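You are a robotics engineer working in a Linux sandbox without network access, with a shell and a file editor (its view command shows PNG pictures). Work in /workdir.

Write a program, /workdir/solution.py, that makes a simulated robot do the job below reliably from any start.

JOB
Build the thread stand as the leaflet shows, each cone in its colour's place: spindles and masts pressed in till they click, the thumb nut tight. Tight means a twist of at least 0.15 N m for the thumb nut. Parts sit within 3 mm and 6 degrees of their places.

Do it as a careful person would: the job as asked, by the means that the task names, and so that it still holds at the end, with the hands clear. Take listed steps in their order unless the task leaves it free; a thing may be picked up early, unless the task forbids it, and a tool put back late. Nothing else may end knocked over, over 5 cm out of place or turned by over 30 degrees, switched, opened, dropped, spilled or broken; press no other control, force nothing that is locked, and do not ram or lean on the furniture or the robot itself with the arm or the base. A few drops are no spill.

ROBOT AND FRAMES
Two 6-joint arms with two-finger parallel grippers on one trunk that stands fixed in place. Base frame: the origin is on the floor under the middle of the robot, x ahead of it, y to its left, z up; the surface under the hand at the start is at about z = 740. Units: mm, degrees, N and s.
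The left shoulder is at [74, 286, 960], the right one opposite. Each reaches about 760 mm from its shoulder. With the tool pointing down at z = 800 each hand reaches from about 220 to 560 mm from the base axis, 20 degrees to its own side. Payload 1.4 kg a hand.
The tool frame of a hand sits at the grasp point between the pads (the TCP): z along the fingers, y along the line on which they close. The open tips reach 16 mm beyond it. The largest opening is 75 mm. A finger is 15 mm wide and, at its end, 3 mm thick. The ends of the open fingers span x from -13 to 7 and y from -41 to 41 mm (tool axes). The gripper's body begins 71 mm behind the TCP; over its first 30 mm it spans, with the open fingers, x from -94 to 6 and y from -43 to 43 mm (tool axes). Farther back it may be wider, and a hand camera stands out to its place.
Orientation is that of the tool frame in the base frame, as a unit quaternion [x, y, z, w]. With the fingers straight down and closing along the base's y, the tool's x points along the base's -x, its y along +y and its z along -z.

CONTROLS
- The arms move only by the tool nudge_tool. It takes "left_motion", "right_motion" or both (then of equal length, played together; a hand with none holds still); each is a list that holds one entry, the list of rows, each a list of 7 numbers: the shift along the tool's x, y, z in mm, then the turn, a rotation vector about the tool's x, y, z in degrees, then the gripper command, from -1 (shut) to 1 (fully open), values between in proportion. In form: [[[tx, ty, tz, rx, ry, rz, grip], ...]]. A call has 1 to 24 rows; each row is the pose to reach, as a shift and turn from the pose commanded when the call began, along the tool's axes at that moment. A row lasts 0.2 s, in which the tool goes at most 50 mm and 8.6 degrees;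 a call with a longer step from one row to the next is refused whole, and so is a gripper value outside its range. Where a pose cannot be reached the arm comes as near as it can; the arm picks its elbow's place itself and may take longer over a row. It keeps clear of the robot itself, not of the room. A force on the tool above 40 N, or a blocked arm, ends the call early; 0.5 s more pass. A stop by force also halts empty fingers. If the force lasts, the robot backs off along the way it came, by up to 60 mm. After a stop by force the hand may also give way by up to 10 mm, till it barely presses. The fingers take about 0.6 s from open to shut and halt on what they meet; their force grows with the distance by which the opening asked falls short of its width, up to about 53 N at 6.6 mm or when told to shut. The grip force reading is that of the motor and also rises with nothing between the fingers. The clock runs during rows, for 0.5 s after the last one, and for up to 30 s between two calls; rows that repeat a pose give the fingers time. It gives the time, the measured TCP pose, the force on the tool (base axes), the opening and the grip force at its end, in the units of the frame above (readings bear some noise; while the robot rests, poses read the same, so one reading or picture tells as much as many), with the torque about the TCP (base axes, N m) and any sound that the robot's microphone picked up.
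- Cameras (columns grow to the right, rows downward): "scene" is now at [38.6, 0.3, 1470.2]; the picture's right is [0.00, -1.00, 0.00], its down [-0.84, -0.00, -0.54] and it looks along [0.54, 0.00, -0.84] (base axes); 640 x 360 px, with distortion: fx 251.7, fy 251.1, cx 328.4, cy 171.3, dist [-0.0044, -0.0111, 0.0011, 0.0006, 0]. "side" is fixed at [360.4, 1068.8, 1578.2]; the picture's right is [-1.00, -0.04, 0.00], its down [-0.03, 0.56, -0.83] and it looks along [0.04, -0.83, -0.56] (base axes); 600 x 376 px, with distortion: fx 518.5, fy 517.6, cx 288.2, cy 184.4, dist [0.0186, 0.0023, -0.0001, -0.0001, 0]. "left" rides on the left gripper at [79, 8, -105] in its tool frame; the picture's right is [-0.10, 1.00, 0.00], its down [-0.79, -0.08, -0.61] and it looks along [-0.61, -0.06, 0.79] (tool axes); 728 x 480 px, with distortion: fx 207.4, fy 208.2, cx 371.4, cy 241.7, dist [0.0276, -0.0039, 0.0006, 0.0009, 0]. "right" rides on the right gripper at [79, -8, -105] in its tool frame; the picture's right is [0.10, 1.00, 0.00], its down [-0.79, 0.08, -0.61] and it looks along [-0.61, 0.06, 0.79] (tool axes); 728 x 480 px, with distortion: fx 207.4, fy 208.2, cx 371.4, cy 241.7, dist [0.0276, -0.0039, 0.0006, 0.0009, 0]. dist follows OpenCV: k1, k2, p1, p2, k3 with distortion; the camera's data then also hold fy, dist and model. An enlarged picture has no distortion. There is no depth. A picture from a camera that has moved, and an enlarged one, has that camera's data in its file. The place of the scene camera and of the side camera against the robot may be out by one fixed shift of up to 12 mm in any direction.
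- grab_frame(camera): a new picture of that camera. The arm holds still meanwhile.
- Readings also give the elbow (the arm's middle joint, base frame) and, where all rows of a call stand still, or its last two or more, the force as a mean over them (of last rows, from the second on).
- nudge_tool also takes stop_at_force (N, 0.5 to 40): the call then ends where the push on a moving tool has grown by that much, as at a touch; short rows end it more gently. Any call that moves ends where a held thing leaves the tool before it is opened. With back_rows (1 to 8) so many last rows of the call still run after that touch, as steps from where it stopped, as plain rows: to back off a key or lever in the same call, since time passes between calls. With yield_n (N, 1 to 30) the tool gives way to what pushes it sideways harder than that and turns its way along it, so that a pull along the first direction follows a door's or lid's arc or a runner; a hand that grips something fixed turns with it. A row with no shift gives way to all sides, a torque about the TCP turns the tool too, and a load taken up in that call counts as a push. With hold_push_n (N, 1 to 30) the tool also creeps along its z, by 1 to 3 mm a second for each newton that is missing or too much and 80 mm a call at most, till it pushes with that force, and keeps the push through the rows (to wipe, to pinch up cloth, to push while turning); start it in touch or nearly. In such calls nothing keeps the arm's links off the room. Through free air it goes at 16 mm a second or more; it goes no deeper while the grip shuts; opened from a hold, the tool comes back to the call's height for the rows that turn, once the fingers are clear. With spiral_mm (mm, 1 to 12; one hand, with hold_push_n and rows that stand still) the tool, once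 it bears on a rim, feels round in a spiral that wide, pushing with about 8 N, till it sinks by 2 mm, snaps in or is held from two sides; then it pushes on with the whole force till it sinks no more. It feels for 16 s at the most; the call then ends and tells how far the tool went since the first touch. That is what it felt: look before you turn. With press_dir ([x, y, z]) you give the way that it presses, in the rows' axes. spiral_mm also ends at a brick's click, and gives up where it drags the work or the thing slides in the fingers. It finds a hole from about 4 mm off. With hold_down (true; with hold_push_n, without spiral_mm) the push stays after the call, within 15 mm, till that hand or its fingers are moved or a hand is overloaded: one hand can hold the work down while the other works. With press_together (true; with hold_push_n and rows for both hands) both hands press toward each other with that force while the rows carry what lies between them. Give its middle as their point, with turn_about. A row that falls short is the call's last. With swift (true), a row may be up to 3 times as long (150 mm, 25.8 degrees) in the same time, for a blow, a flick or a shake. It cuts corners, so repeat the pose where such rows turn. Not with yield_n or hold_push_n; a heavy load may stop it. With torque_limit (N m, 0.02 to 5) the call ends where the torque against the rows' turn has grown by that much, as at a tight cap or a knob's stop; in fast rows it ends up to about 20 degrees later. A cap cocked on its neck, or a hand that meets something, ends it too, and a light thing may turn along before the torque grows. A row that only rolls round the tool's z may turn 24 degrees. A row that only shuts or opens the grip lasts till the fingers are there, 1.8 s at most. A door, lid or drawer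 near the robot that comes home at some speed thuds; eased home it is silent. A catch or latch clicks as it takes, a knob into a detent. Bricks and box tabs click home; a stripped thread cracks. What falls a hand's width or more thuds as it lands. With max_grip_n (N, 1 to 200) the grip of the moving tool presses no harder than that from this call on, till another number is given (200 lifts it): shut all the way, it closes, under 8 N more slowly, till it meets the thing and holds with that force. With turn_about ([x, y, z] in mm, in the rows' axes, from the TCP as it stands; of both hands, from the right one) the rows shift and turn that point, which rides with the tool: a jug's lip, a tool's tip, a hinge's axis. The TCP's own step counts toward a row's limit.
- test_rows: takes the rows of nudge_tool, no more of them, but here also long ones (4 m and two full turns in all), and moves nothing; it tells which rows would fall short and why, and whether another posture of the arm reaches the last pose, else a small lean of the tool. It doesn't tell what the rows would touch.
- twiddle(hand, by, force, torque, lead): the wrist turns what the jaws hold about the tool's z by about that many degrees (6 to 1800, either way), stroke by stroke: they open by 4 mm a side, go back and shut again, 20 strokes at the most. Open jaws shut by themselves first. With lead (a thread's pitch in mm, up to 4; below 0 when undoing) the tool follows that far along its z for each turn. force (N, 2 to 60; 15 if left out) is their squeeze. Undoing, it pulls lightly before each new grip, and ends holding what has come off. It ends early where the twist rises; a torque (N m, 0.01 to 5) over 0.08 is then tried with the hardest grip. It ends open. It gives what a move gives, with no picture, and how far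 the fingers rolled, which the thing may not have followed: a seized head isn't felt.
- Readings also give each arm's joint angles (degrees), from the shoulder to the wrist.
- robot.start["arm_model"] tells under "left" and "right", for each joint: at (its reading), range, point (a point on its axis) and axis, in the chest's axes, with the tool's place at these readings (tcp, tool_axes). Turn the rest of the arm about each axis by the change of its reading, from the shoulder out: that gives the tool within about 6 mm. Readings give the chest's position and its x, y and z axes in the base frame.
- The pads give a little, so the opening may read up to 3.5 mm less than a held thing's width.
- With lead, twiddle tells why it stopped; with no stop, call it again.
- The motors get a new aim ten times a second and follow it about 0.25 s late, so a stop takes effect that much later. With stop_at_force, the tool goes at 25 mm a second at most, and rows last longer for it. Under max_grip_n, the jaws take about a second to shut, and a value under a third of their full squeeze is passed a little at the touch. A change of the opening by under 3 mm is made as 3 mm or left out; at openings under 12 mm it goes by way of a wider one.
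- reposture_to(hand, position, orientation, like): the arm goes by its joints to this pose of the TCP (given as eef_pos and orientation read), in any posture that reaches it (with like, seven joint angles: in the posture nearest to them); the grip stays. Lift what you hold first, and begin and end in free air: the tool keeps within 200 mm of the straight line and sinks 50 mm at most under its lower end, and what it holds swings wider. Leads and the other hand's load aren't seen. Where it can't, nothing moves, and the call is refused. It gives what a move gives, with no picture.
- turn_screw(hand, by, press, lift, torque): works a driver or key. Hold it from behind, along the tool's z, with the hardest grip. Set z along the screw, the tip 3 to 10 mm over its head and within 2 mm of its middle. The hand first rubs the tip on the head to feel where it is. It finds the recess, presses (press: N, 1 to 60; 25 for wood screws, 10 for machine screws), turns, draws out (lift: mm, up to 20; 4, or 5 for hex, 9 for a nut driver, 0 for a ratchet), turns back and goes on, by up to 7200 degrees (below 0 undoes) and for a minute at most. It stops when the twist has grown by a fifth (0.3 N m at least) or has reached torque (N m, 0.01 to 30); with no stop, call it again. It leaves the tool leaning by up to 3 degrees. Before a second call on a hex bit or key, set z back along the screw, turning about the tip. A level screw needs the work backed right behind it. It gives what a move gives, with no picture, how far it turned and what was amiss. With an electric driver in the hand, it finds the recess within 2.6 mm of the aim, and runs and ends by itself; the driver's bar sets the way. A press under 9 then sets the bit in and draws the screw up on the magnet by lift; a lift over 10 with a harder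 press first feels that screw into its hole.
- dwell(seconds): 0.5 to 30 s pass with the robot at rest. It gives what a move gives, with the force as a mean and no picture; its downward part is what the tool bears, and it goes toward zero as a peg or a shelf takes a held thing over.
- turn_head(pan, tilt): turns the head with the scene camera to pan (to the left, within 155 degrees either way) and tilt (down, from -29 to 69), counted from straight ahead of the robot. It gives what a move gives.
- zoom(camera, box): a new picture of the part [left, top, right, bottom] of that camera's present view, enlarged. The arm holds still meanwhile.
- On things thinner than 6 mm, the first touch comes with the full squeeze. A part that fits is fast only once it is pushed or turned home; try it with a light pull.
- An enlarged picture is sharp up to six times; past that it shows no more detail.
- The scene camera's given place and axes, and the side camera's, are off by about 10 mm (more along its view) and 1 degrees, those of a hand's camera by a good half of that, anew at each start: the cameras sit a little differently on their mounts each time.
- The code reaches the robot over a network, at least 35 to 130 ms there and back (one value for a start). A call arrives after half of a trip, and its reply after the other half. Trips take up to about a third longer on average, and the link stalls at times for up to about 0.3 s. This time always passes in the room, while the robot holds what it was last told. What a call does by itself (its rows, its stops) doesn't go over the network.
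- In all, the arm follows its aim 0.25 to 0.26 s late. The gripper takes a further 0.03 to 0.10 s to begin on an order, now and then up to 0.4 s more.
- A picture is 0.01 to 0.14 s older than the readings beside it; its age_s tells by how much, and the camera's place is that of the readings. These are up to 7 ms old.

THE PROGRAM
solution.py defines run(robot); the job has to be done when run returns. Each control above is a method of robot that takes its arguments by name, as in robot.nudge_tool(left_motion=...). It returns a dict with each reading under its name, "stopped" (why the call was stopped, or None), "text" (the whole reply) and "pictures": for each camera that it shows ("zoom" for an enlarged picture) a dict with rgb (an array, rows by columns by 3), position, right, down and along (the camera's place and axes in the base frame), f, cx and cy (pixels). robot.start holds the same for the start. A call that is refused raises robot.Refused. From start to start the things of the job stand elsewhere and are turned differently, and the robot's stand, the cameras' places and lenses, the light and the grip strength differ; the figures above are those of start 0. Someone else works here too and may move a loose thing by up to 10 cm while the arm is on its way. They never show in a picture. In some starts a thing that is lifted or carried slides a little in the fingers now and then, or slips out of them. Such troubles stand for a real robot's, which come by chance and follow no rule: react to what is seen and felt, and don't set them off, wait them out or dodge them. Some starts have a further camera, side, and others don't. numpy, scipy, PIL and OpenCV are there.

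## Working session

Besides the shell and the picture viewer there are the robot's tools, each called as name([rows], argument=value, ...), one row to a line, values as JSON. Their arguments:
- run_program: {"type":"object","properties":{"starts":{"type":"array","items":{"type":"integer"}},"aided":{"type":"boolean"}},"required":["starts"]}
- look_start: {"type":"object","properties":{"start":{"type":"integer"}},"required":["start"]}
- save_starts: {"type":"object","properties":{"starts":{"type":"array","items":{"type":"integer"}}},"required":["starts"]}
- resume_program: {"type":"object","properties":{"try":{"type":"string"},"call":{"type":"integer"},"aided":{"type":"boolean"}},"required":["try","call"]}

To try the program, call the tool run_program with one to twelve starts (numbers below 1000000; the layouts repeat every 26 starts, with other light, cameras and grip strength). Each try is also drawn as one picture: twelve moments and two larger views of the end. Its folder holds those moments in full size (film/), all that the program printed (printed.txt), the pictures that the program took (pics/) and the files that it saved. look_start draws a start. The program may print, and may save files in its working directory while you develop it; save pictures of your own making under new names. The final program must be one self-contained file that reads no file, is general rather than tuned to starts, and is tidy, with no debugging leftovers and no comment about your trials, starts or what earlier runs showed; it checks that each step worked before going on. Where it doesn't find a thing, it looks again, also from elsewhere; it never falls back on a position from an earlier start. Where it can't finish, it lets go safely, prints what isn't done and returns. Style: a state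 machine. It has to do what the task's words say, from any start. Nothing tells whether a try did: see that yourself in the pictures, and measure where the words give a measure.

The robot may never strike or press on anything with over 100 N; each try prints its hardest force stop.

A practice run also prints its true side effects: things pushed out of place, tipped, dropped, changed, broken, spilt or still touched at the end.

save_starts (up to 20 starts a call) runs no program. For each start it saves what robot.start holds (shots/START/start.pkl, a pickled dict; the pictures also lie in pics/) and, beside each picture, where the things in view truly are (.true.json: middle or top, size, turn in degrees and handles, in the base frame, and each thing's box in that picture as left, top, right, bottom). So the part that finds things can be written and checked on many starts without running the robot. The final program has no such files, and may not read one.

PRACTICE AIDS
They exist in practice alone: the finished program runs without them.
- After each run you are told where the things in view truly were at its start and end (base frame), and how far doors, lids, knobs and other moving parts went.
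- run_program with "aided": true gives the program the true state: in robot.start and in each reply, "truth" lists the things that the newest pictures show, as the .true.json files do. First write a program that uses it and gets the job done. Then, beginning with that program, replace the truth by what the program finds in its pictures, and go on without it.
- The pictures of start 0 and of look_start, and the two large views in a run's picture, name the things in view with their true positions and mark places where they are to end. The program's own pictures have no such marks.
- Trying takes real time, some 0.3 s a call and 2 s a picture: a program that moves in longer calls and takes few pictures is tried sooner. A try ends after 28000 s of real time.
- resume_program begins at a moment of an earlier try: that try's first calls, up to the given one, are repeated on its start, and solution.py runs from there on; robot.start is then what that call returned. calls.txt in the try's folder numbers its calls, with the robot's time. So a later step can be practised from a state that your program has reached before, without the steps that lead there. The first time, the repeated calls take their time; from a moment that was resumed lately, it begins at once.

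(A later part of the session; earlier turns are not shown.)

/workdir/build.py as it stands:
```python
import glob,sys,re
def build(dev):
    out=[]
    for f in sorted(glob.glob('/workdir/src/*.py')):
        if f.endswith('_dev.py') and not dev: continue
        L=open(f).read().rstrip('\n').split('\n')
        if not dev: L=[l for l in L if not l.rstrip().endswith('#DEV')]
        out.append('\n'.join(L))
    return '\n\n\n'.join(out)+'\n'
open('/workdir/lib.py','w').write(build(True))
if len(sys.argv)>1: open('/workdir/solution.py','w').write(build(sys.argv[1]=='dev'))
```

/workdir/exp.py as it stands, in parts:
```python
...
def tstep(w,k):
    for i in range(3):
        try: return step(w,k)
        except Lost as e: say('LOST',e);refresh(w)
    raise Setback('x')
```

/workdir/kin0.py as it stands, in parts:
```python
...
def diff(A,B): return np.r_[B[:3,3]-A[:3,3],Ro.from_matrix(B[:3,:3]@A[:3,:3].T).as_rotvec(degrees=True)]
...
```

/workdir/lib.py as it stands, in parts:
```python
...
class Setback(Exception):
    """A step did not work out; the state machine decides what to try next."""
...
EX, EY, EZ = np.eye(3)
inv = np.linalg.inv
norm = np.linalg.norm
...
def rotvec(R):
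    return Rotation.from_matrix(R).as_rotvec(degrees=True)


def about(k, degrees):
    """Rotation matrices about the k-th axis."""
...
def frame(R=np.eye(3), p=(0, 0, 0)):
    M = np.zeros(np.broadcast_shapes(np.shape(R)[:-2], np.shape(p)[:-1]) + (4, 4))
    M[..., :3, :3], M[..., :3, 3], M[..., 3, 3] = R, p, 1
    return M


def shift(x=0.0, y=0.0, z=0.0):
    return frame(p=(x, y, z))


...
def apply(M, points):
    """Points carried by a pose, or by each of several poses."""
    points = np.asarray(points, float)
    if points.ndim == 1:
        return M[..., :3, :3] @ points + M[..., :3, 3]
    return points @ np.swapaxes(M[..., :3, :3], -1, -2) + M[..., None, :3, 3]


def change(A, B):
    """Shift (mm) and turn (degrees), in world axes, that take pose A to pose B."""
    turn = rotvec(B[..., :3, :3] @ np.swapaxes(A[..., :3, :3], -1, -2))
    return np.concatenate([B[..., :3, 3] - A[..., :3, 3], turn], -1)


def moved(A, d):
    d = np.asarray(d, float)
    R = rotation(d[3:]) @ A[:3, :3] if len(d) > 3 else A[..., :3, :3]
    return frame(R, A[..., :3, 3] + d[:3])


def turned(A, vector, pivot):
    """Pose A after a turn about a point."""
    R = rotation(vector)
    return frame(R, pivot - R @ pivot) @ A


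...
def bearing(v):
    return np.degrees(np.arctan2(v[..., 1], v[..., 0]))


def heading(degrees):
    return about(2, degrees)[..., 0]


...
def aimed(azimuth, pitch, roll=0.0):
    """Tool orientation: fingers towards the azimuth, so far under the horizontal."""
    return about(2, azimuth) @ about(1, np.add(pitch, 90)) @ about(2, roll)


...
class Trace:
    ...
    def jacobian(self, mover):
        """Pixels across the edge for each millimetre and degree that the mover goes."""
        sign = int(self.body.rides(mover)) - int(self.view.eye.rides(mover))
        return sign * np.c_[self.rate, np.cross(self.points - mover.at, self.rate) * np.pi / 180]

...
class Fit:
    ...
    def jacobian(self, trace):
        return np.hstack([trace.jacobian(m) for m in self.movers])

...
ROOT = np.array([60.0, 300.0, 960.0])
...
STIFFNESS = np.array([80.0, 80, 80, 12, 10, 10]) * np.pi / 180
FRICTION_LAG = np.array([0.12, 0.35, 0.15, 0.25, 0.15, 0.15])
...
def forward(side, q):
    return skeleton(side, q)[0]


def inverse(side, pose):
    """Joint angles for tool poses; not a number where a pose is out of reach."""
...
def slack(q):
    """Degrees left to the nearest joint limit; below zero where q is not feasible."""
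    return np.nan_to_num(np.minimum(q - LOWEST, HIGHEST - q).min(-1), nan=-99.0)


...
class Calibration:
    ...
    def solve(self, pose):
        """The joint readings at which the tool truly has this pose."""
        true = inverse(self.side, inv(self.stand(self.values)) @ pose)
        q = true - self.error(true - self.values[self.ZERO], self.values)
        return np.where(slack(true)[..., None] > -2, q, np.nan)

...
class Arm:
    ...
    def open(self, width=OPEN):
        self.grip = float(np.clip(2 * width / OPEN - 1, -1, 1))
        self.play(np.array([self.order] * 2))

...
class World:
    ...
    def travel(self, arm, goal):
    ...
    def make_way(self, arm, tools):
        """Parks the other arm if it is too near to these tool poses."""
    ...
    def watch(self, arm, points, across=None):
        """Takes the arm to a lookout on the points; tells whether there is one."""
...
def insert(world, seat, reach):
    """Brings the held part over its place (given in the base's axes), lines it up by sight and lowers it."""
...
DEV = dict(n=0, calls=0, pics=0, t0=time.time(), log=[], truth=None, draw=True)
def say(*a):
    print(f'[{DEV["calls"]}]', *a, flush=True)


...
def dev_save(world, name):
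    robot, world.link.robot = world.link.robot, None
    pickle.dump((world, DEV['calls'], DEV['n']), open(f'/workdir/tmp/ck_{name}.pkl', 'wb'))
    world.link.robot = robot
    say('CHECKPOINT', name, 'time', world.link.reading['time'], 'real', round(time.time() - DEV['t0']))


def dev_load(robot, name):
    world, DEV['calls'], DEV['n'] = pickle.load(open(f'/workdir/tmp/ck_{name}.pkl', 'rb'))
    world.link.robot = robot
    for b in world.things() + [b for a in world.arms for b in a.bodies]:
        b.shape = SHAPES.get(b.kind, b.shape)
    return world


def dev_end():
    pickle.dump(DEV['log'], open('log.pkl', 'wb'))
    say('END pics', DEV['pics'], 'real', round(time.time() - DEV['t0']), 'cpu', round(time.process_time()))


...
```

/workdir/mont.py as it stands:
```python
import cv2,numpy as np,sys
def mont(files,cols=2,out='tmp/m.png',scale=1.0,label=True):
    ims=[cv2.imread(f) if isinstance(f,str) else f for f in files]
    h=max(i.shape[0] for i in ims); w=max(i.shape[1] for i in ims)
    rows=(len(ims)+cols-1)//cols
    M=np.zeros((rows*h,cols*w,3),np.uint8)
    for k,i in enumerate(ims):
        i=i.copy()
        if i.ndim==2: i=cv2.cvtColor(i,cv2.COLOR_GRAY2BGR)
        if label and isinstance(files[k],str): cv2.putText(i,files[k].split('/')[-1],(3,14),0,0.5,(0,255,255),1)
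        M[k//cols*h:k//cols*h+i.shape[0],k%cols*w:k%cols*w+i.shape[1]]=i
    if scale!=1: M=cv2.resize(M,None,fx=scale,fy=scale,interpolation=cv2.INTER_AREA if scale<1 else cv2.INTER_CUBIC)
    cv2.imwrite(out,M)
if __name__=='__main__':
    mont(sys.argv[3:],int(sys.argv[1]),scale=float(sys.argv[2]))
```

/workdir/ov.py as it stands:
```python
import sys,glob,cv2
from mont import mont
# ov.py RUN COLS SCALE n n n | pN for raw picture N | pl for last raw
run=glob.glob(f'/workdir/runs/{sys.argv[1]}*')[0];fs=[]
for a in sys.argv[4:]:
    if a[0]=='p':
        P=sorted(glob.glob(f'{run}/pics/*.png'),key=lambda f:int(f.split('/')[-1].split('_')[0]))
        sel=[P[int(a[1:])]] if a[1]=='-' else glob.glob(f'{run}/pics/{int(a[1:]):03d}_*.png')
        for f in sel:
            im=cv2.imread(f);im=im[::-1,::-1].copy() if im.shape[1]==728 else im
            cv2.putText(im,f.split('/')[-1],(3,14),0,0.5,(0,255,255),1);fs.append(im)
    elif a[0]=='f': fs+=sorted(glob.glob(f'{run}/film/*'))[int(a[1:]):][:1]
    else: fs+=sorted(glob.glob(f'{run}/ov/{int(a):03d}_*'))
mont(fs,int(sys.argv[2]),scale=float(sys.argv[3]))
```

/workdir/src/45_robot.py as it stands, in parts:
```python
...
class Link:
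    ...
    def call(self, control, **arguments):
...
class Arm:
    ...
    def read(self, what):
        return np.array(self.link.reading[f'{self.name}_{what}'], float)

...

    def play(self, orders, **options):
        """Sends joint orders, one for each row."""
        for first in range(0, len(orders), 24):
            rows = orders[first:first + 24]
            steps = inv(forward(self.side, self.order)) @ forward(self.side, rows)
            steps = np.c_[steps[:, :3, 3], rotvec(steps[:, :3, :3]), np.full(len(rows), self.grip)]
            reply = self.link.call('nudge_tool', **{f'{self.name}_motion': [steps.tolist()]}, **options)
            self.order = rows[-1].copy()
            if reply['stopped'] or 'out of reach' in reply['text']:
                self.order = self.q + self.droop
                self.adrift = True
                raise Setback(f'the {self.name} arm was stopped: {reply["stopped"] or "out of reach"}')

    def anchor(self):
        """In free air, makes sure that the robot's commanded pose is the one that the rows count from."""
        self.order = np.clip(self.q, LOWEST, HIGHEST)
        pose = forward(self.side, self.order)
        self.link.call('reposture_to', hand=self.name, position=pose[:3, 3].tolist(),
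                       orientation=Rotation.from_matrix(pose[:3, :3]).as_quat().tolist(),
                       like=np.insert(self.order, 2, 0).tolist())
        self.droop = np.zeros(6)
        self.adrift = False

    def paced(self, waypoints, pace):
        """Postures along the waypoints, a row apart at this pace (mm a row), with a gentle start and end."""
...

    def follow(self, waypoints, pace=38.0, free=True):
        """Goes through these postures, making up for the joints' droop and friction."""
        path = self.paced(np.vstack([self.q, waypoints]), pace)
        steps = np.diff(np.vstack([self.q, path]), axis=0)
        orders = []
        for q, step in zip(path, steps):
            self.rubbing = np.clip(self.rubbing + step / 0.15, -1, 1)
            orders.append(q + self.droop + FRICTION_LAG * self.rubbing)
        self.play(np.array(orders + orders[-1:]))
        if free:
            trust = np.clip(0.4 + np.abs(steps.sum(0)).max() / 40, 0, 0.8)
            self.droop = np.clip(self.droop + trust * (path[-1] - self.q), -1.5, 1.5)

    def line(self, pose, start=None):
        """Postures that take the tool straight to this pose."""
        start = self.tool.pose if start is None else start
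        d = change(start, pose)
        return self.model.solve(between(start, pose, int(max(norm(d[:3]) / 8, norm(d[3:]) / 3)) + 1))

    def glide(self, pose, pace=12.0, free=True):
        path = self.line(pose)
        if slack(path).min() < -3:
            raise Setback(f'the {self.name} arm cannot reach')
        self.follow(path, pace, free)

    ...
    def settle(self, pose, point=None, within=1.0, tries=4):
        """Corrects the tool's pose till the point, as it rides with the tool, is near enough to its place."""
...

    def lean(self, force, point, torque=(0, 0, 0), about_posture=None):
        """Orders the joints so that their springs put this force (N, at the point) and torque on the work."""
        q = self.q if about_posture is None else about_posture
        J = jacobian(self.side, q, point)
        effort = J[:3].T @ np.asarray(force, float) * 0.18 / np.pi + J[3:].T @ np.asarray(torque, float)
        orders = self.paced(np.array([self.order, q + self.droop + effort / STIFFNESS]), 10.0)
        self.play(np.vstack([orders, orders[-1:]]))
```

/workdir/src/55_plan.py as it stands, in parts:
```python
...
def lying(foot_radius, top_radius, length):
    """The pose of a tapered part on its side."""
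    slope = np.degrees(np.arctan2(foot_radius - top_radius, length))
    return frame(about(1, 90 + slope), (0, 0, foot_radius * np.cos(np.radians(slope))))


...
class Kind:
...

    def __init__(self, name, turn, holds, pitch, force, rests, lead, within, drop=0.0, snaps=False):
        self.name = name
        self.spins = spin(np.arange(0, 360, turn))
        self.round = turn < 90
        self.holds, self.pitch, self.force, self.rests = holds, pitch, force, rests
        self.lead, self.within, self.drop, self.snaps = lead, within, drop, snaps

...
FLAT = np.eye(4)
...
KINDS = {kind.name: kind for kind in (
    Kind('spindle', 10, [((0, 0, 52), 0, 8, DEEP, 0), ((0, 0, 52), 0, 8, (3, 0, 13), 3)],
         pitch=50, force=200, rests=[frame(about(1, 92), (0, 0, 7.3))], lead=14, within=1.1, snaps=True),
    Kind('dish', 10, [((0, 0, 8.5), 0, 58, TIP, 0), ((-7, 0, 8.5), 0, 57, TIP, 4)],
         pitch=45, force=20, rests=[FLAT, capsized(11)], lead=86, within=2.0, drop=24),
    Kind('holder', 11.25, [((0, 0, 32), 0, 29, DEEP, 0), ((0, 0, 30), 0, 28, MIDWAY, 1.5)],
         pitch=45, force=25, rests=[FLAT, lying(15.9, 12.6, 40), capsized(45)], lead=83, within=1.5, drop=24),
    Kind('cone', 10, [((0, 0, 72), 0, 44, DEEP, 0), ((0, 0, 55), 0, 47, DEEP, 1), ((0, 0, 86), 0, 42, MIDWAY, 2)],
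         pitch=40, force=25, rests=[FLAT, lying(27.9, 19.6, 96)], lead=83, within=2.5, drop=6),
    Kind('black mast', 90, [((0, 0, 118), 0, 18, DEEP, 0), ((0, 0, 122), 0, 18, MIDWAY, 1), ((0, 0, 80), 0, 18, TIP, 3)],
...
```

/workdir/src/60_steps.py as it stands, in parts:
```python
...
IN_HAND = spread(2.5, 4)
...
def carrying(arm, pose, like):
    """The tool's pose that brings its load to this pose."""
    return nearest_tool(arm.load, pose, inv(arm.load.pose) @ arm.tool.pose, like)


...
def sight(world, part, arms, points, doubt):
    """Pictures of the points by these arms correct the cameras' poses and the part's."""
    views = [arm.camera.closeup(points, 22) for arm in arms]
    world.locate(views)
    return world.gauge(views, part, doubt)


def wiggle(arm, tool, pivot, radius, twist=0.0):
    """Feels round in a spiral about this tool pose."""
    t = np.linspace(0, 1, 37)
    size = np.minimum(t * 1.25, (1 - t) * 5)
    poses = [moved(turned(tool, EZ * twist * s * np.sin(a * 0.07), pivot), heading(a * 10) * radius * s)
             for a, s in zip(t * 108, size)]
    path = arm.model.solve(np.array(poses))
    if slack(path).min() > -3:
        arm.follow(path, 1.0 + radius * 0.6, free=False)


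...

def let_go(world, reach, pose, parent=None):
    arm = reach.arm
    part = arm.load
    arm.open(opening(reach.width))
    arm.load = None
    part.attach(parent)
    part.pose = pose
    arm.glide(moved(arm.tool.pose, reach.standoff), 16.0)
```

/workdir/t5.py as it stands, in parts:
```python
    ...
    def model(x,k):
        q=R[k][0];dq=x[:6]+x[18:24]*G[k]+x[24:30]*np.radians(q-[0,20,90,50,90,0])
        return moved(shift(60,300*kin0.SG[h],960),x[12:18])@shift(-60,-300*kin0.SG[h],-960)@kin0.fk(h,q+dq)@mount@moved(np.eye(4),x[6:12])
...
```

resume_program(try="013_start0", call=120, aided=true)

```text
start 0: the program crashed; ended at 316 s after 36 calls; force stops 0; side effects: cone holder1 is still touched; picture: runs/014_start0/film.png
truly, at the start (base frame, mm): cone dish middle [357.0, 343.0, 750.0], turned -169.0 degrees; cone holder middle [326.0, 29.0, 771.0], turned 15.0 degrees; navy thread cone middle [702.0, 185.0, 792.0], turned 54.0 degrees; cone dish middle [568.0, 101.0, 754.0], turned -35.0 degrees; cone holder middle [720.0, 309.0, 762.0], turned 75.0 degrees; pink thread cone middle [473.0, 371.0, 792.0], turned 176.0 degrees; cone dish middle [356.0, 257.0, 754.0], turned 5.0 degrees; cone holder middle [523.0, 180.0, 771.0], turned 39.0 degrees; yellow thread cone middle [518.0, 258.0, 801.0], turned -105.0 degrees; thread guide middle [538.0, -512.0, 757.0], turned -72.0 degrees; spacer collar middle [380.0, -465.0, 761.0], turned -90.0 degrees; spindle middle [380.0, -290.0, 802.0], turned -90.0 degrees; spindle middle [380.0, -345.0, 802.0], turned -90.0 degrees; spindle middle [380.0, -400.0, 802.0], turned -90.0 degrees; black mast middle [455.0, -300.0, 818.0], turned -90.0 degrees; silver mast middle [455.0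, -375.0, 826.0], turned -90.0 degrees
truly, at the end (base frame, mm): cone dish middle [497.0, -187.0, 777.0], turned 127.0 degrees; cone holder middle [504.0, -18.0, 865.0], turned 25.0 degrees; navy thread cone middle [702.0, 185.0, 792.0], turned 54.0 degrees; cone dish middle [501.0, -16.0, 774.0], turned -54.0 degrees; cone holder middle [720.0, 309.0, 762.0], turned 75.0 degrees; pink thread cone middle [473.0, 371.0, 792.0], turned 176.0 degrees; cone dish middle [501.0, -101.0, 774.0], turned -45.0 degrees; cone holder middle [523.0, 180.0, 771.0], turned 39.0 degrees; yellow thread cone middle [518.0, 258.0, 801.0], turned -105.0 degrees; thread guide middle [538.0, -512.0, 757.0], turned -72.0 degrees; spacer collar middle [380.0, -465.0, 761.0], turned -90.0 degrees; spindle middle [501.0, -15.0, 805.0], turned -59.0 degrees; spindle middle [500.0, -100.0, 805.0], turned -47.0 degrees; spindle middle [500.0, -185.0, 805.0], turned -69.0 degrees; black mast middle [455.0, -300.0, 818.0], turned -90.0 degrees; silver mast middle [455.0, -375.0, 826.0], turned -90.0 degrees
 time 285.6 real 259
[141] STEP 6 holder ['l p45 az-45 d0 $0.9', 'l p45 az-45 d0 $1.1']
[143] fit47 locate sup 0.83/813 lens[-0.2 -0.2 0.2 -0.0 0.1 -0.3] base[2.1 -0.8 0.0 0.0 0.0 0.3]
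[143] fit48 holder sup 0.79/397 holder[-0.7 3.2 0.5 0.9 0.4 -9.2]
[143] take holder l p45 az-45 d0 $0.9 shift [0.52 1.26 0.26 0.1  0.04 0.32]
[146] gap 28.1 miss [ 0.11 -0.07 -0.11  0.22 -0.06  0.15]
[151] fit49 locate sup 0.70/760 lens[0.3 -1.1 -0.4 -0.0 -0.1 -0.3] lens[-0.8 0.9 0.0 0.1 0.1 0.2] base[-1.7 0.4 -0.0 0.0 0.0 -0.6]
[151] fit50 holder sup 0.77/696 holder[-0.4 1.4 -0.3 -0.1 -1.3 7.0]
[153] aligned [-0.57 -1.7  -6.57 -0.92  1.4   0.06] [-0.11  0.02 86.4  -0.13  0.09 18.89]
[154] lowered 77 [-0.17  0.49 78.42 -0.16 -0.   19.21] [-0.4  1.7  1.7]
[155] wiggle 2.5 50.761329215901014
[155] END pics 9 real 286 cpu 7
Traceback (most recent call last):
  File "solution.py", line 8, in run
    tstep(w,k);dev_save(w,f'a{k+1}')
    ~~~~~^^^^^
  File "/workdir/exp.py", line 41, in tstep
    try: return step(w,k)
                ~~~~^^^^^
  File "/workdir/exp.py", line 19, in step
    take(w,p,*c[0]);r=c[1][1];insert(w,seat,r)
                              ~~~~~~^^^^^^^^^^
  File "/workdir/lib.py", line 1569, in insert
    if lower(kind.lead - 6, 2) and lower(max(reach.drop, 3 * kind.snaps), 4 * kind.snaps + (reach.drop == 0)):
                                   ~~~~~^^^^^^^^^^^^^^^^^^^^^^^^^^^^^^^^^^^^^^^^^^^^^^^^^^^^^^^^^^^^^^^^^^^^^
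  File "/workdir/lib.py", line 1548, in lower
    wiggle(arm, tool_at(height() - 9), part.at, radius, 0 if kind.round else radius)
    ~~~~~~^^^^^^^^^^^^^^^^^^^^^^^^^^^^^^^^^^^^^^^^^^^^^^^^^^^^^^^^^^^^^^^^^^^^^^^^^^
  File "/workdir/lib.py", line 1514, in wiggle
    arm.follow(path, 1.0 + radius * 0.6, free=False)
    ~~~~~~~~~~^^^^^^^^^^^^^^^^^^^^^^^^^^^^^^^^^^^^^^
  File "/workdir/lib.py", line 995, in follow
    self.play(np.array(orders + orders[-1:]))
    ~~~~~~~~~^^^^^^^^^^^^^^^^^^^^^^^^^^^^^^^^
  File "/workdir/lib.py", line 954, in play
    reply = self.link.call('nudge_tool', **{f'{self.name}_motion': [steps.tolist()]}, **options)
  File "/workdir/lib.py", line 839, in call
    raise Setback(f'{control} was refused: {refusal}') from None
lib.Setback: nudge_tool was refused: row 1 steps farther than a row can; nothing moved
```

```bash
cd /workdir && cat runs/014_start0/printed.txt | head -60; ls runs/014_start0 runs/014_start0/ov; python3 ov.py 014 2 1 46 49 50 f-1
```

```text
[120] STEP 5 dish ['l p46 az55 d0 $1.9', 'l p37 az-20 d0 $1.6']
[122] fit39 locate sup 0.96/49 lens[-0.5 1.1 0.3 0.3 -0.2 0.1] base[0.0 0.0 0.0 0.0 0.0 0.0]
[122] fit40 dish sup 0.13/237 dish[7.0 8.3 2.0 -4.5 2.1 -0.6]
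[122] LOST the dish is not where it was seen
[124] MOVED dish [357.   342.04 744.58] [374. 417. 740.]
[124] STEP 5 dish ['l p38 az40 d0 $1.7', 'l p37 az-20 d0 $1.6']
[126] fit41 locate sup 0.00/0 lens[0.0 0.0 0.0 0.0 0.0 0.0] base[0.0 0.0 0.0 0.0 0.0 0.0]
[126] fit42 dish sup 0.72/320 dish[-0.5 1.2 -0.0 0.4 -0.1 0.7]
[126] take dish l p38 az40 d0 $1.7 shift [-0.6   1.14 -0.06  0.36 -0.07 -0.34]
[128] gap 57.1 miss [ 0.8   0.31  0.48  0.1  -0.39 -0.25]
[133] fit43 locate sup 0.94/105 lens[0.7 0.4 -1.8 -0.0 -0.0 0.3] base[0.9 -0.9 0.0 -0.0 0.0 0.2]
[133] fit44 dish sup 0.82/147 dish[1.6 -1.4 -0.3 0.0 0.1 -0.3]
[136] aligned [-0.6   0.43 -4.89  0.25 -0.34  0.52] [  0.7    0.04  86.92  -0.15  -0.3  -58.98]
[137] lowered 80 [ -0.94  -0.13  75.31   0.1    0.37 -58.99] [-6.9 10.2 -0.5]
[138] lowered 0 [  0.01  -1.93   1.87   0.08  -0.32 -59.12] [ 5.4 -7.9 -0.9]
[141] fit45 locate sup 0.75/329 lens[-0.6 -0.4 0.5 -0.1 0.1 -0.1] base[0.7 -0.3 -0.0 0.0 0.0 -0.3]
[141] fit46 dish sup 0.66/362 dish[-2.5 -1.1 2.3 1.9 -5.3 -0.0]
[141] SEATED dish True [-2.8  -0.82  2.34  1.83 -5.27  0.26] time 285.6
[141] CHECKPOINT a6 time 285.6 real 259
[141] STEP 6 holder ['l p45 az-45 d0 $0.9', 'l p45 az-45 d0 $1.1']
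[143] fit47 locate sup 0.83/813 lens[-0.2 -0.2 0.2 -0.0 0.1 -0.3] base[2.1 -0.8 0.0 0.0 0.0 0.3]
[143] fit48 holder sup 0.79/397 holder[-0.7 3.2 0.5 0.9 0.4 -9.2]
[143] take holder l p45 az-45 d0 $0.9 shift [0.52 1.26 0.26 0.1  0.04 0.32]
[146] gap 28.1 miss [ 0.11 -0.07 -0.11  0.22 -0.06  0.15]
[151] fit49 locate sup 0.70/760 lens[0.3 -1.1 -0.4 -0.0 -0.1 -0.3] lens[-0.8 0.9 0.0 0.1 0.1 0.2] base[-1.7 0.4 -0.0 0.0 0.0 -0.6]
[151] fit50 holder sup 0.77/696 holder[-0.4 1.4 -0.3 -0.1 -1.3 7.0]
[153] aligned [-0.57 -1.7  -6.57 -0.92  1.4   0.06] [-0.11  0.02 86.4  -0.13  0.09 18.89]
[154] lowered 77 [-0.17  0.49 78.42 -0.16 -0.   19.21] [-0.4  1.7  1.7]
[155] wiggle 2.5 50.761329215901014
[155] END pics 9 real 286 cpu 7
Traceback (most recent call last):
  File "solution.py", line 8, in run
    tstep(w,k);dev_save(w,f'a{k+1}')
    ~~~~~^^^^^
  File "/workdir/exp.py", line 41, in tstep
    try: return step(w,k)
                ~~~~^^^^^
  File "/workdir/exp.py", line 19, in step
    take(w,p,*c[0]);r=c[1][1];insert(w,seat,r)
                              ~~~~~~^^^^^^^^^^
  File "/workdir/lib.py", line 1569, in insert
    if lower(kind.lead - 6, 2) and lower(max(reach.drop, 3 * kind.snaps), 4 * kind.snaps + (reach.drop == 0)):
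                                   ~~~~~^^^^^^^^^^^^^^^^^^^^^^^^^^^^^^^^^^^^^^^^^^^^^^^^^^^^^^^^^^^^^^^^^^^^^
  File "/workdir/lib.py", line 1548, in lower
    wiggle(arm, tool_at(height() - 9), part.at, radius, 0 if kind.round else radius)
    ~~~~~~^^^^^^^^^^^^^^^^^^^^^^^^^^^^^^^^^^^^^^^^^^^^^^^^^^^^^^^^^^^^^^^^^^^^^^^^^^
  File "/workdir/lib.py", line 1514, in wiggle
    arm.follow(path, 1.0 + radius * 0.6, free=False)
    ~~~~~~~~~~^^^^^^^^^^^^^^^^^^^^^^^^^^^^^^^^^^^^^^
  File "/workdir/lib.py", line 995, in follow
    self.play(np.array(orders + orders[-1:]))
    ~~~~~~~~~^^^^^^^^^^^^^^^^^^^^^^^^^^^^^^^^
  File "/workdir/lib.py", line 954, in play
    reply = self.link.call('nudge_tool', **{f'{self.name}_motion': [steps.tolist()]}, **options)
  File "/workdir/lib.py", line 839, in call
    raise Setback(f'{control} was refused: {refusal}') from None
runs/014_start0:
calls.txt
film
film.png
log.pkl
ov
pics
printed.txt
solution.py

runs/014_start0/ov:
039_0_locate.jpg
040_0_dish.jpg
041_0_locate.jpg
042_0_dish.jpg
043_0_locate.jpg
044_0_dish.jpg
045_0_locate.jpg
046_0_dish.jpg
047_0_locate.jpg
048_0_holder.jpg
049_0_locate.jpg
049_1_locate.jpg
050_0_holder.jpg
050_1_holder.jpg
```

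View /workdir/tmp/m.png

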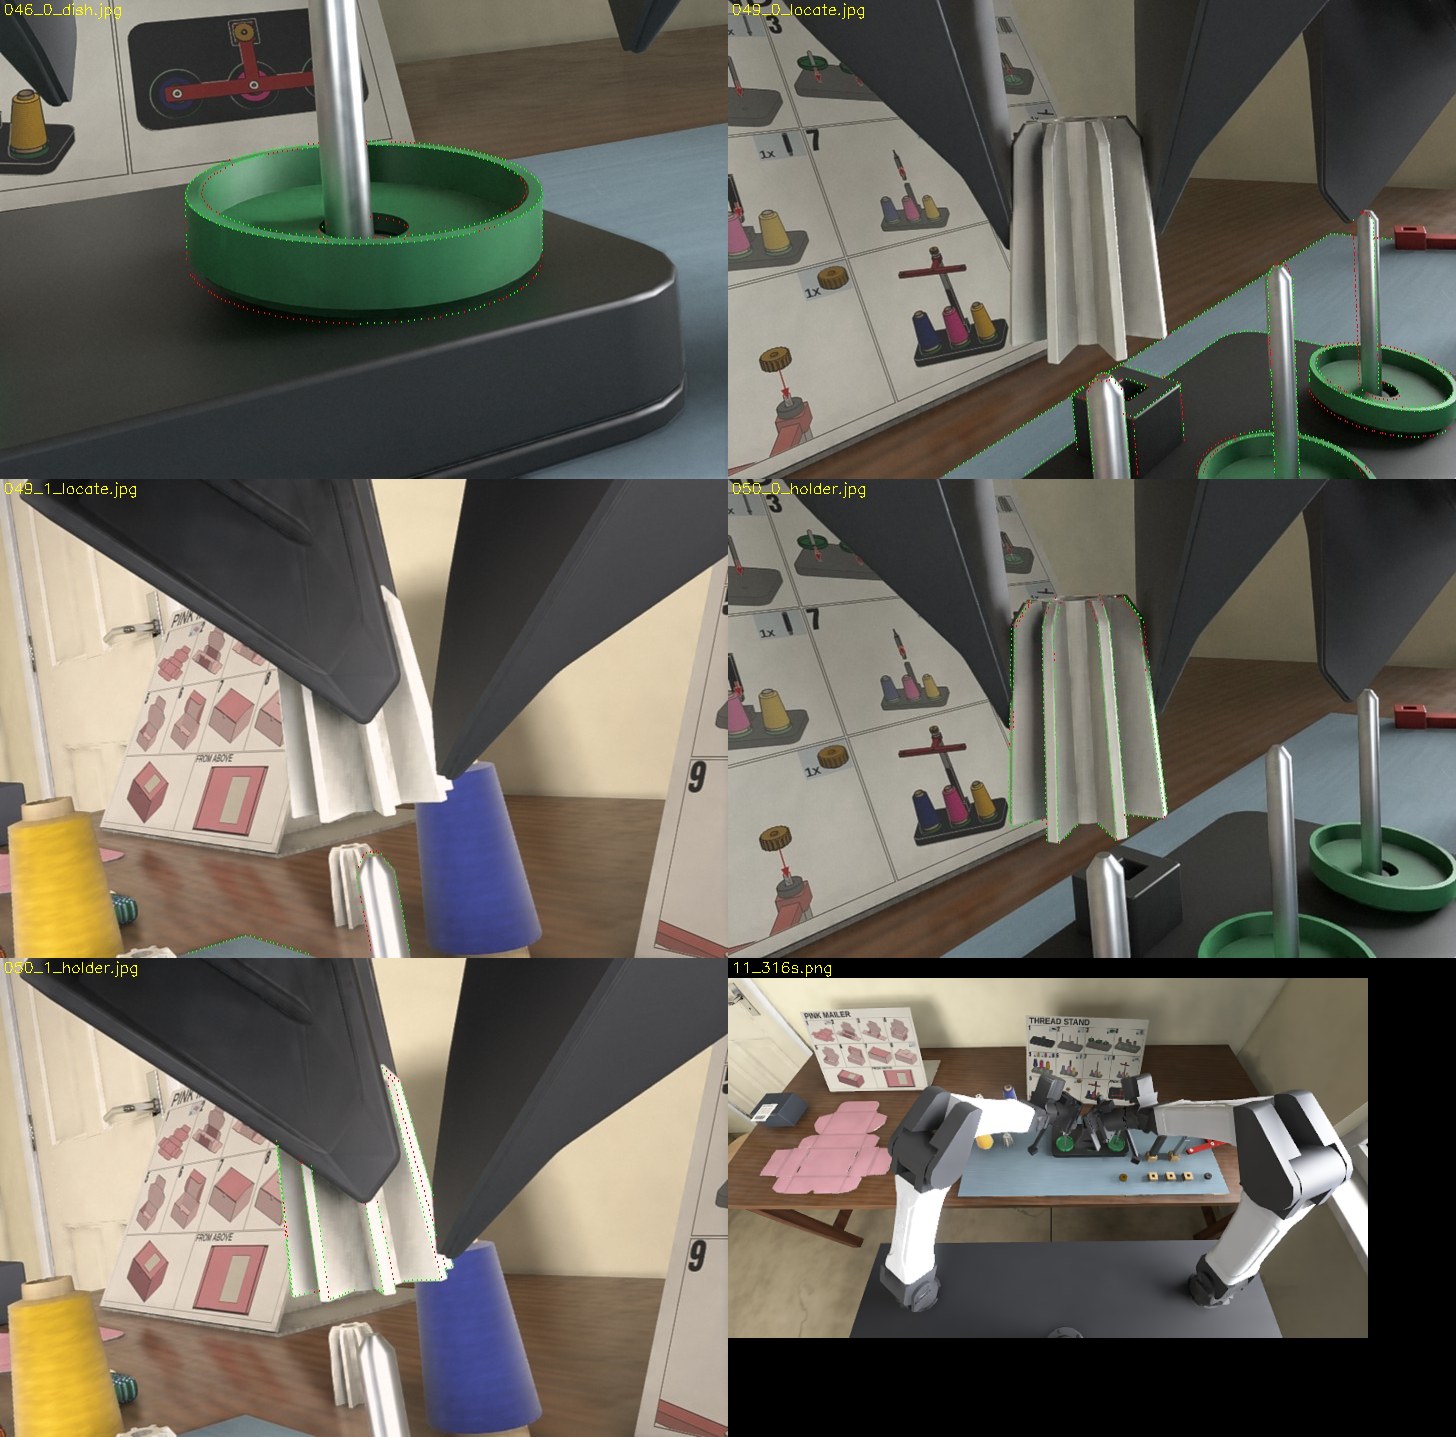

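```bash
cd /workdir && tail -8 runs/014_start0/calls.txt | cut -c1-200; python3 - <<'EOF'
import pickle,numpy as np
np.set_printoptions(precision=2,suppress=True,linewidth=200)
L=pickle.load(open('runs/014_start0/log.pkl','rb'))
for c,a,r,o in L[-6:]:
    print(c,r.get('left_eef_pos'),r.get('left_orientation'),r.get('left_ft_force'),r.get('left_torque'),r.get('left_finger_gap'),r.get('left_grip_force'))
EOF
cat > solution.py <<'EOF'
import sys
sys.path.insert(0,'/workdir')
from exp import *
def run(robot):
    r=robot.grab_frame(camera='right');print([t for t in r['truth'] if 'holder' in t['name'] or 'spindle' in t['name']])
    robot.zoom(camera='right',box=[240,140,520,330])
    robot.grab_frame(camera='left')
    robot.zoom(camera='left',box=[240,140,520,330])
EOF
```

```text
148 303.0 s nudge_tool
149 307.3 s nudge_tool
150 307.3 s zoom
151 307.4 s zoom
152 309.2 s nudge_tool
153 310.6 s nudge_tool
154 312.4 s nudge_tool
155 315.4 s nudge_tool
zoom None None None None None None
zoom None None None None None None
nudge_tool [506.3, -7.1, 882.2] [0.337, 0.873, -0.165, 0.311] [0.0, 0.0, 0.4] [0.03, 0.02, 0.0] 28.1 25.7
nudge_tool [504.9, -5.7, 879.5] [0.337, 0.875, -0.166, 0.306] [-0.2, -0.3, 0.6] [0.0, 0.01, 0.03] 28.1 26.0
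nudge_tool [505.0, -5.3, 871.3] [0.335, 0.876, -0.166, 0.306] [-0.4, 1.7, 1.7] [0.06, 0.03, 0.0] 28.1 25.1
nudge_tool [522.2, -22.3, 841.4] [0.334, 0.851, -0.19, 0.358] [-5.5, 5.5, 12.4] [0.02, -0.03, -0.01] 26.4 25.8
```

resume_program(try="014_start0", call=155, aided=true)

```text
start 0: the program ran to its end; ended at 315 s after 4 calls; force stops 0; side effects: cone holder1 is still touched; picture: runs/015_start0/film.png
truly, at the start (base frame, mm): cone dish middle [357.0, 343.0, 750.0], turned -169.0 degrees; cone holder middle [326.0, 29.0, 771.0], turned 15.0 degrees; navy thread cone middle [702.0, 185.0, 792.0], turned 54.0 degrees; cone dish middle [568.0, 101.0, 754.0], turned -35.0 degrees; cone holder middle [720.0, 309.0, 762.0], turned 75.0 degrees; pink thread cone middle [473.0, 371.0, 792.0], turned 176.0 degrees; cone dish middle [356.0, 257.0, 754.0], turned 5.0 degrees; cone holder middle [523.0, 180.0, 771.0], turned 39.0 degrees; yellow thread cone middle [518.0, 258.0, 801.0], turned -105.0 degrees; thread guide middle [538.0, -512.0, 757.0], turned -72.0 degrees; spacer collar middle [380.0, -465.0, 761.0], turned -90.0 degrees; spindle middle [380.0, -290.0, 802.0], turned -90.0 degrees; spindle middle [380.0, -345.0, 802.0], turned -90.0 degrees; spindle middle [380.0, -400.0, 802.0], turned -90.0 degrees; black mast middle [455.0, -300.0, 818.0], turned -90.0 degrees; silver mast middle [455.0, -375.0, 826.0], turned -90.0 degrees
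truly, at the end (base frame, mm): cone dish middle [498.0, -186.0, 777.0], turned 122.0 degrees; cone holder middle [504.0, -18.0, 865.0], turned 24.0 degrees; navy thread cone middle [702.0, 185.0, 792.0], turned 54.0 degrees; cone dish middle [501.0, -16.0, 774.0], turned -54.0 degrees; cone holder middle [720.0, 309.0, 762.0], turned 75.0 degrees; pink thread cone middle [473.0, 371.0, 792.0], turned 176.0 degrees; cone dish middle [501.0, -101.0, 774.0], turned -45.0 degrees; cone holder middle [523.0, 180.0, 771.0], turned 39.0 degrees; yellow thread cone middle [518.0, 258.0, 801.0], turned -105.0 degrees; thread guide middle [538.0, -512.0, 757.0], turned -72.0 degrees; spacer collar middle [380.0, -465.0, 761.0], turned -90.0 degrees; spindle middle [501.0, -15.0, 805.0], turned -59.0 degrees; spindle middle [500.0, -100.0, 805.0], turned -47.0 degrees; spindle middle [500.0, -185.0, 805.0], turned -69.0 degrees; black mast middle [455.0, -300.0, 818.0], turned -90.0 degrees; silver mast middle [455.0, -375.0, 826.0], turned -90.0 degrees
[{'name': 'cone holder', 'centre': [504.0, -18.0, 865.0], 'size': [34.0, 34.0, 45.0], 'yaw': 24.0, 'tilt': 12, 'foot_top_z': [838.0, 892.0]}, {'name': 'cone holder', 'centre': [720.0, 309.0, 762.0], 'size': [34.0, 34.0, 45.0], 'yaw': 75.0, 'tilt': 0, 'foot_top_z': [740.0, 785.0]}, {'name': 'cone holder', 'centre': [523.0, 180.0, 771.0], 'size': [34.0, 34.0, 45.0], 'yaw': 39.0, 'tilt': 0, 'foot_top_z': [749.0, 794.0]}, {'name': 'spindle', 'centre': [501.0, -15.0, 805.0], 'size': [14.0, 14.0, 99.0], 'yaw': -59.0, 'tilt': 0, 'foot_top_z': [755.0, 854.0]}, {'name': 'spindle', 'centre': [500.0, -100.0, 805.0], 'size': [14.0, 14.0, 99.0], 'yaw': -47.0, 'tilt': 0, 'foot_top_z': [755.0, 854.0]}, {'name': 'spindle', 'centre': [500.0, -185.0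, 805.0], 'size': [14.0, 14.0, 99.0], 'yaw': -69.0, 'tilt': 0, 'foot_top_z': [755.0, 854.0]}]
```

```bash
cd /workdir && ls runs/015_start0/pics | tail -9; python3 ov.py 015 2 1 p-4 p-3 p-2 p-1
```

```text
193_right.json
193_right.png
194_zoom.json
194_zoom.png
195_left.json
195_left.png
196_zoom.json
196_zoom.png
```

View /workdir/tmp/m.png

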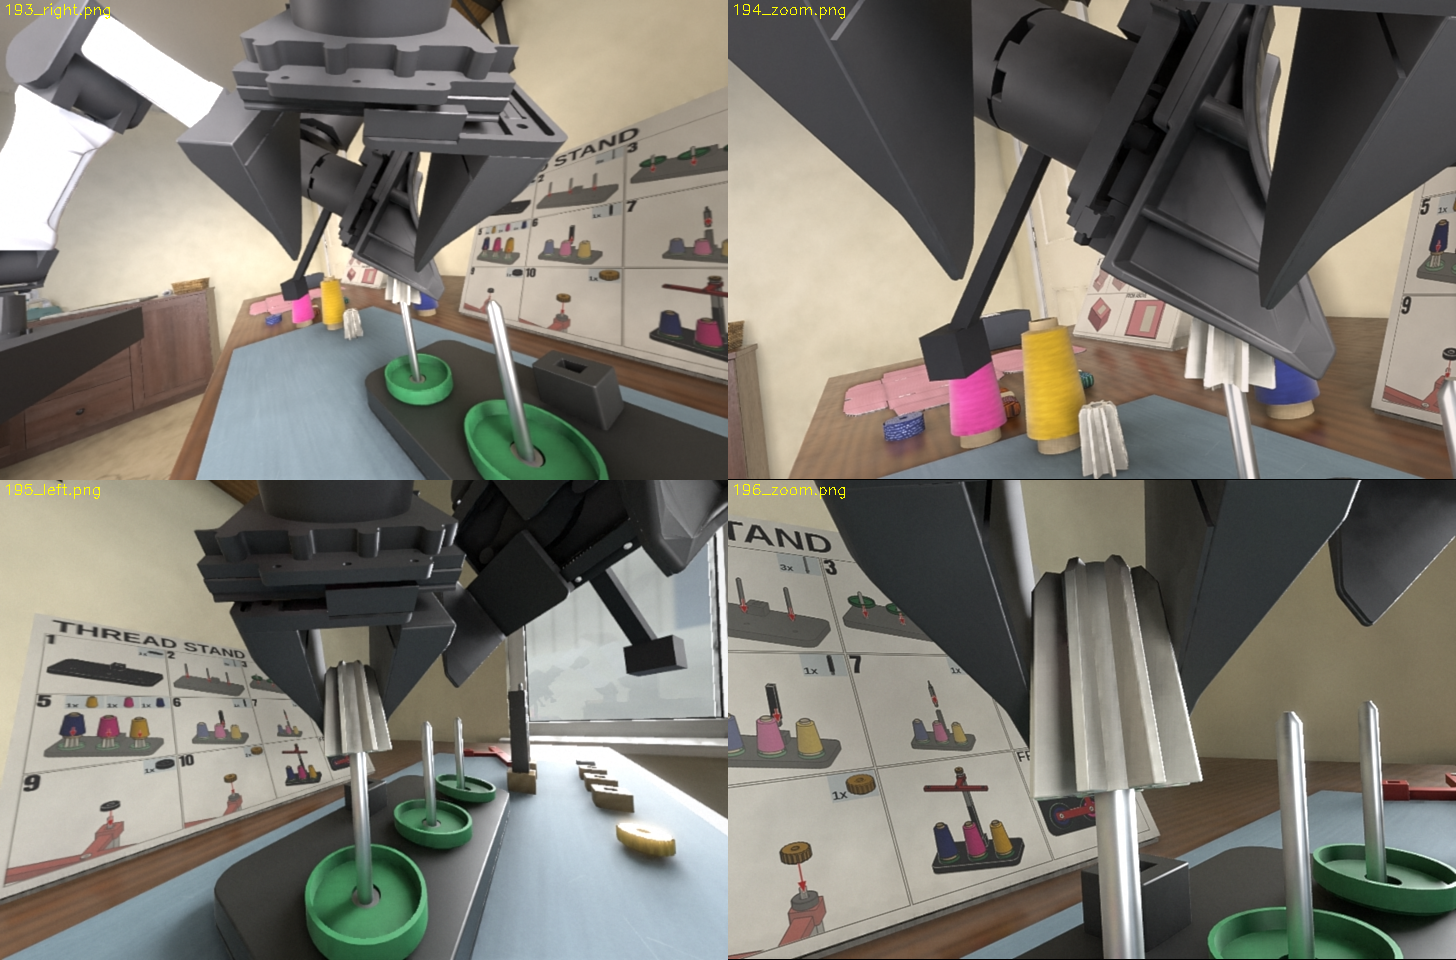

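```bash
cd /workdir && python3 - <<'EOF'
from lib import *
for side,p,az,pi in ((1,(505,-5,871),-45,45),(-1,(500,-100,800),20,45),(-1,(567,-100,1020),20,30),(-1,(567,-100,900),20,42)):
    q=inverse(side,frame(aimed(az,pi),p));J=jacobian(side,q,np.array(p,float))
    C=J[:3]@np.diag(1/STIFFNESS)@J[:3].T*0.18/np.pi
    b=bearing(np.array(p)-ROOT*(1,side,1));R=about(2,b)
    print(q,'\n',R.T@C@R,'\n',inv(R.T@C@R))
    print('friction N', (np.linalg.pinv(J[:3].T*0.18/np.pi)@(FRICTION_LAG*STIFFNESS)), FRICTION_LAG*STIFFNESS)
EOF
```

```text
[32.43 35.34 92.45  7.91 81.15 -8.96] 
 [[ 4.65  0.32  4.25]
 [ 0.32  6.58 -0.07]
 [ 4.25 -0.07  6.61]] 
 [[ 0.53 -0.03 -0.34]
 [-0.03  0.15  0.02]
 [-0.34  0.02  0.37]]
friction N [ 0.27 -0.53 -1.03] [0.17 0.49 0.21 0.05 0.03 0.03]
[ 25.41  33.74 115.03 -13.64  93.82   3.83] 
 [[ 5.49  0.16  4.74]
 [ 0.16  5.88 -0.02]
 [ 4.74 -0.02  5.53]] 
 [[ 0.7  -0.02 -0.6 ]
 [-0.02  0.17  0.02]
 [-0.6   0.02  0.7 ]]
friction N [ 0.32  0.47 -1.22] [0.17 0.49 0.21 0.05 0.03 0.03]
[21.97 19.61 91.08  9.33 91.7   0.98] 
 [[ 2.58  0.06  3.09]
 [ 0.06  6.67 -0.01]
 [ 3.09 -0.01  8.71]] 
 [[ 0.67 -0.01 -0.24]
 [-0.01  0.15  0.  ]
 [-0.24  0.    0.2 ]]
friction N [ 0.6   0.52 -0.83] [0.17 0.49 0.21 0.05 0.03 0.03]
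[21.85 32.11 92.58  7.33 91.37  1.24] 
 [[ 4.17  0.05  4.16]
 [ 0.05  6.67 -0.01]
 [ 4.16 -0.01  7.15]] 
 [[ 0.57 -0.   -0.33]
 [-0.    0.15  0.  ]
 [-0.33  0.    0.33]]
friction N [ 0.42  0.46 -0.99] [0.17 0.49 0.21 0.05 0.03 0.03]
```

```bash
cd /workdir && python3 - <<'EOF'
import re
s=open('src/45_robot.py').read()
a=s.index('    def play(self');b=s.index('    def anchor(self')
s=s[:a]+'''    def play(self, orders, **options):
        """Sends joint orders, one for each row; steps too long for a row are divided."""
        orders = np.vstack([self.order, orders])
        tools = forward(self.side, orders)
        steps = change(tools[:-1], tools[1:])
        parts = np.maximum(norm(steps[:, :3], axis=1) / 42, norm(steps[:, 3:], axis=1) / 7.8).astype(int) + 1
        orders = np.vstack([np.linspace(a, b, n + 1)[1:] for a, b, n in zip(orders, orders[1:], parts)])
        for first in range(0, len(orders), 24):
            rows = orders[first:first + 24]
            steps = inv(forward(self.side, self.order)) @ forward(self.side, rows)
            steps = np.c_[steps[:, :3, 3], rotvec(steps[:, :3, :3]), np.full(len(rows), self.grip)]
            reply = self.link.call('nudge_tool', **{f'{self.name}_motion': [steps.tolist()]}, **options)
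            self.order = rows[-1].copy()
            if reply['stopped'] or 'out of reach' in reply['text']:
                self.order = self.q + self.droop
                self.adrift = True
                raise Setback(f'the {self.name} arm was stopped: {reply["stopped"] or "out of reach"}')

'''+s[b:]
a=s.index('    def follow(self');b=s.index('    def line(self')
s=s[:a]+'''    def drive(self, path, strain=0.0):
        """Goes through these postures, a row each, making up for the joints' droop and friction."""
        if slack(path).min() < -3:
            raise Setback(f'the {self.name} arm cannot reach')
        lags = []
        for step in np.diff(np.vstack([self.q, path]), axis=0):
            self.rubbing = np.clip(self.rubbing + step / 0.15, -1, 1)
            lags.append(FRICTION_LAG * self.rubbing)
        orders = path + self.droop + np.array(lags) + strain
        self.play(np.vstack([orders, orders[-1:]]))

    def follow(self, waypoints, pace=38.0, free=True):
        """Goes along the waypoints; in free air, what it falls short by is learnt as droop."""
        start = self.q
        self.drive(self.paced(np.vstack([start, waypoints]), pace))
        if free:
            trust = np.clip(0.4 + np.abs(waypoints[-1] - start).max() / 40, 0, 0.8)
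            self.droop = np.clip(self.droop + trust * (waypoints[-1] - self.q), -1.5, 1.5)

'''+s[b:]
a=s.index('    def lean(self')
s=s[:a]+'''    def strain(self, q, force, point, torque=(0, 0, 0)):
        """How far the orders must lie beyond posture q for the joints' springs to put this load on the work."""
        J = jacobian(self.side, q, point)
        return (np.asarray(force, float) @ J[:3] * 0.18 / np.pi + np.asarray(torque, float) @ J[3:]) / STIFFNESS

    def lean(self, q, force, point, torque=(0, 0, 0)):
        """From posture q, loads the work with a force (N, at the point) and a torque (N m)."""
        orders = self.paced(np.array([self.order, q + self.droop + self.strain(q, force, point, torque)]), 10.0)
        self.play(np.vstack([orders, orders[-1:]]))
'''
open('src/45_robot.py','w').write(s)

s=open('src/60_steps.py').read()
a=s.index('def wiggle');b=s.index('def let_go')
s=s[:a]+'''class Descent:
    """The way of a held part straight down to its seat (a pose in the base's axes)."""

    def __init__(self, world, seat, reach):
        self.world, self.seat, self.reach = world, seat, reach
        self.arm, self.part = reach.arm, reach.arm.load
        self.kind = KINDS[self.part.kind]

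    @property
    def goal(self):
        return self.world.base.pose @ self.seat

    @property
    def height(self):
        return apply(inv(self.goal), self.part.at)[2]

    def tool_at(self, height):
        return carrying(self.arm, self.goal @ shift(z=height), self.reach.tool)

    def push(self, heights, force, offsets=None, twists=None):
        """A row for each height, with a straight downward force and, if given, sideways offsets and twists."""
        arm, count = self.arm, len(heights)
        offsets = np.zeros((count, 3)) if offsets is None else offsets
        twists = np.zeros(count) if twists is None else twists
        tool, pivot = self.tool_at(0), self.goal[:3, 3]
        poses = [moved(turned(tool, EZ * t, pivot), EZ * h + d) for h, d, t in zip(heights, offsets, twists)]
        arm.drive(arm.model.solve(np.array(poses)), arm.strain(arm.q, offsets * 0.08 - EZ * force, self.part.at))
        say('push', force, round(heights[-1], 1), norm(offsets, axis=1).max().round(1), change(self.goal, self.part.pose), arm.read('ft_force'))  #DEV

    def circle(self, inner, outer):
        t = np.linspace(0, 1, 23)
        radius = inner + (outer - inner) * t
        twists = 0 * t if self.kind.round else radius * np.sin(t * 2 * np.pi)
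        self.push(np.full(len(t), self.height), 1.5, heading(t * 1080) * radius[:, None], twists)

    def feel(self, level):
        """Works the part down to this height with a light push, circling ever wider where it sticks."""
        radii, start = [0, 2, 3.5, 5], self.height
        stuck = 0
        while self.height > level + 0.7:
            before = self.height
            if stuck:
                self.circle(*radii[stuck - 1:stuck + 1])
            else:
                step = min(np.clip(start - before, 3, 22), max(before - level - 3, 0.5))
                self.push(np.linspace(before, before - step, int(step / 5) + 3), 0.9)
            stuck = 0 if before - self.height > 2 else stuck + 1
            if stuck == len(radii):
                break
        return self.height < level + 1.2

    def press(self):
        """Pushes harder and harder till the part snaps in."""
        arm, posture, point = self.arm, self.arm.q, self.part.at
        heard = len(arm.link.heard)
        for force in (8, 13, 18, 23, 28, 33):
            arm.lean(posture, -EZ * force, point)
            snapped = any('snap' in sound or 'click' in sound for sound in arm.link.heard[heard:])
            if snapped:
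                break
        say('pressed', force, arm.link.heard[heard:], arm.read('ft_force'), change(self.goal, self.part.pose))  #DEV
        arm.lean(posture, -EZ * 0.5, point)
        return snapped

    def relax(self):
        self.arm.lean(self.arm.q, np.zeros(3), self.part.at)


def line_up(world, way):
    """Brings the held part over its place and lines it up by sight."""
    arm, other, kind, part = way.arm, world.other(way.arm), way.kind, way.part
    world.make_way(arm, [way.tool_at(kind.lead + 10), way.tool_at(way.reach.drop)])
    world.travel(arm, arm.model.solve(way.tool_at(kind.lead + 10)))
    entry = apply(way.goal, [(0, 0, kind.lead + z) for z in (1, 3, 5)])
    eyes = [arm]
    if kind.within < 1.8 and world.watch(other, entry, (entry[0] - arm.eye.at) * (1, 1, 0)):
        eyes.append(other)
    for _ in range(3):
        if not sight(world, part, eyes, np.vstack([entry, part.corners]), IN_HAND):
            raise Setback(f'the {part.name} cannot be made out in the hand')
        off = change(arm.tool.pose, way.tool_at(kind.lead + 2.5))
        arm.settle(way.tool_at(kind.lead + 2.5), part.at, kind.within * 0.7, 5)
        say('aligned', off, change(way.goal, part.pose))  #DEV
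        if norm(off[:2]) < 6 and norm(off[3:]) < 4:
            break


def insert(world, seat, reach):
    way = Descent(world, seat, reach)
    arm, kind = way.arm, way.kind
    for _ in range(3):
        line_up(world, way)
        if kind.name == 'nut':
            return
        arm.glide(way.tool_at(kind.lead - 2.5), 3.0, free=False)
        if kind.free < kind.lead - 5:
            arm.glide(way.tool_at(max(kind.free, reach.drop)), 10.0, free=False)
        say('glided', change(way.goal, way.part.pose))  #DEV
        if way.feel(max(reach.drop, 3 * kind.snaps)) and (not kind.snaps or way.press()):
            way.relax()
            return
        way.relax()
        arm.glide(way.tool_at(kind.lead + 10), 8.0, free=False)
    raise Setback(f'the {way.part.name} does not go into its place')


'''+s[b:]
open('src/60_steps.py','w').write(s)
s=open('src/55_plan.py').read()
s=s.replace("lead, within, drop=0.0, snaps=False):","lead, within, free=99.0, drop=0.0, snaps=False):").replace("self.lead, self.within, self.drop, self.snaps = lead, within, drop, snaps","self.lead, self.within, self.free, self.drop, self.snaps = lead, within, free, drop, snaps")
s=s.replace("lead=86, within=2.0, drop=24)","lead=86, within=2.0, free=2.5)").replace("pitch=45, force=25, rests=[FLAT, lying(15.9","pitch=45, force=40, rests=[FLAT, lying(15.9").replace("within=2.5, drop=6)","within=2.5, free=6, drop=6)")
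open('src/55_plan.py','w').write(s)
EOF
python3 build.py; cat > solution.py <<'EOF'
import sys
sys.path.insert(0,'/workdir')
from exp import *
def run(robot):
  try:
    w=dev_load(robot,'a5')
    for k in range(5,16):
        tstep(w,k);dev_save(w,f'a{k+1}')
  finally: dev_end()
EOF
```

```text
(no output)
```

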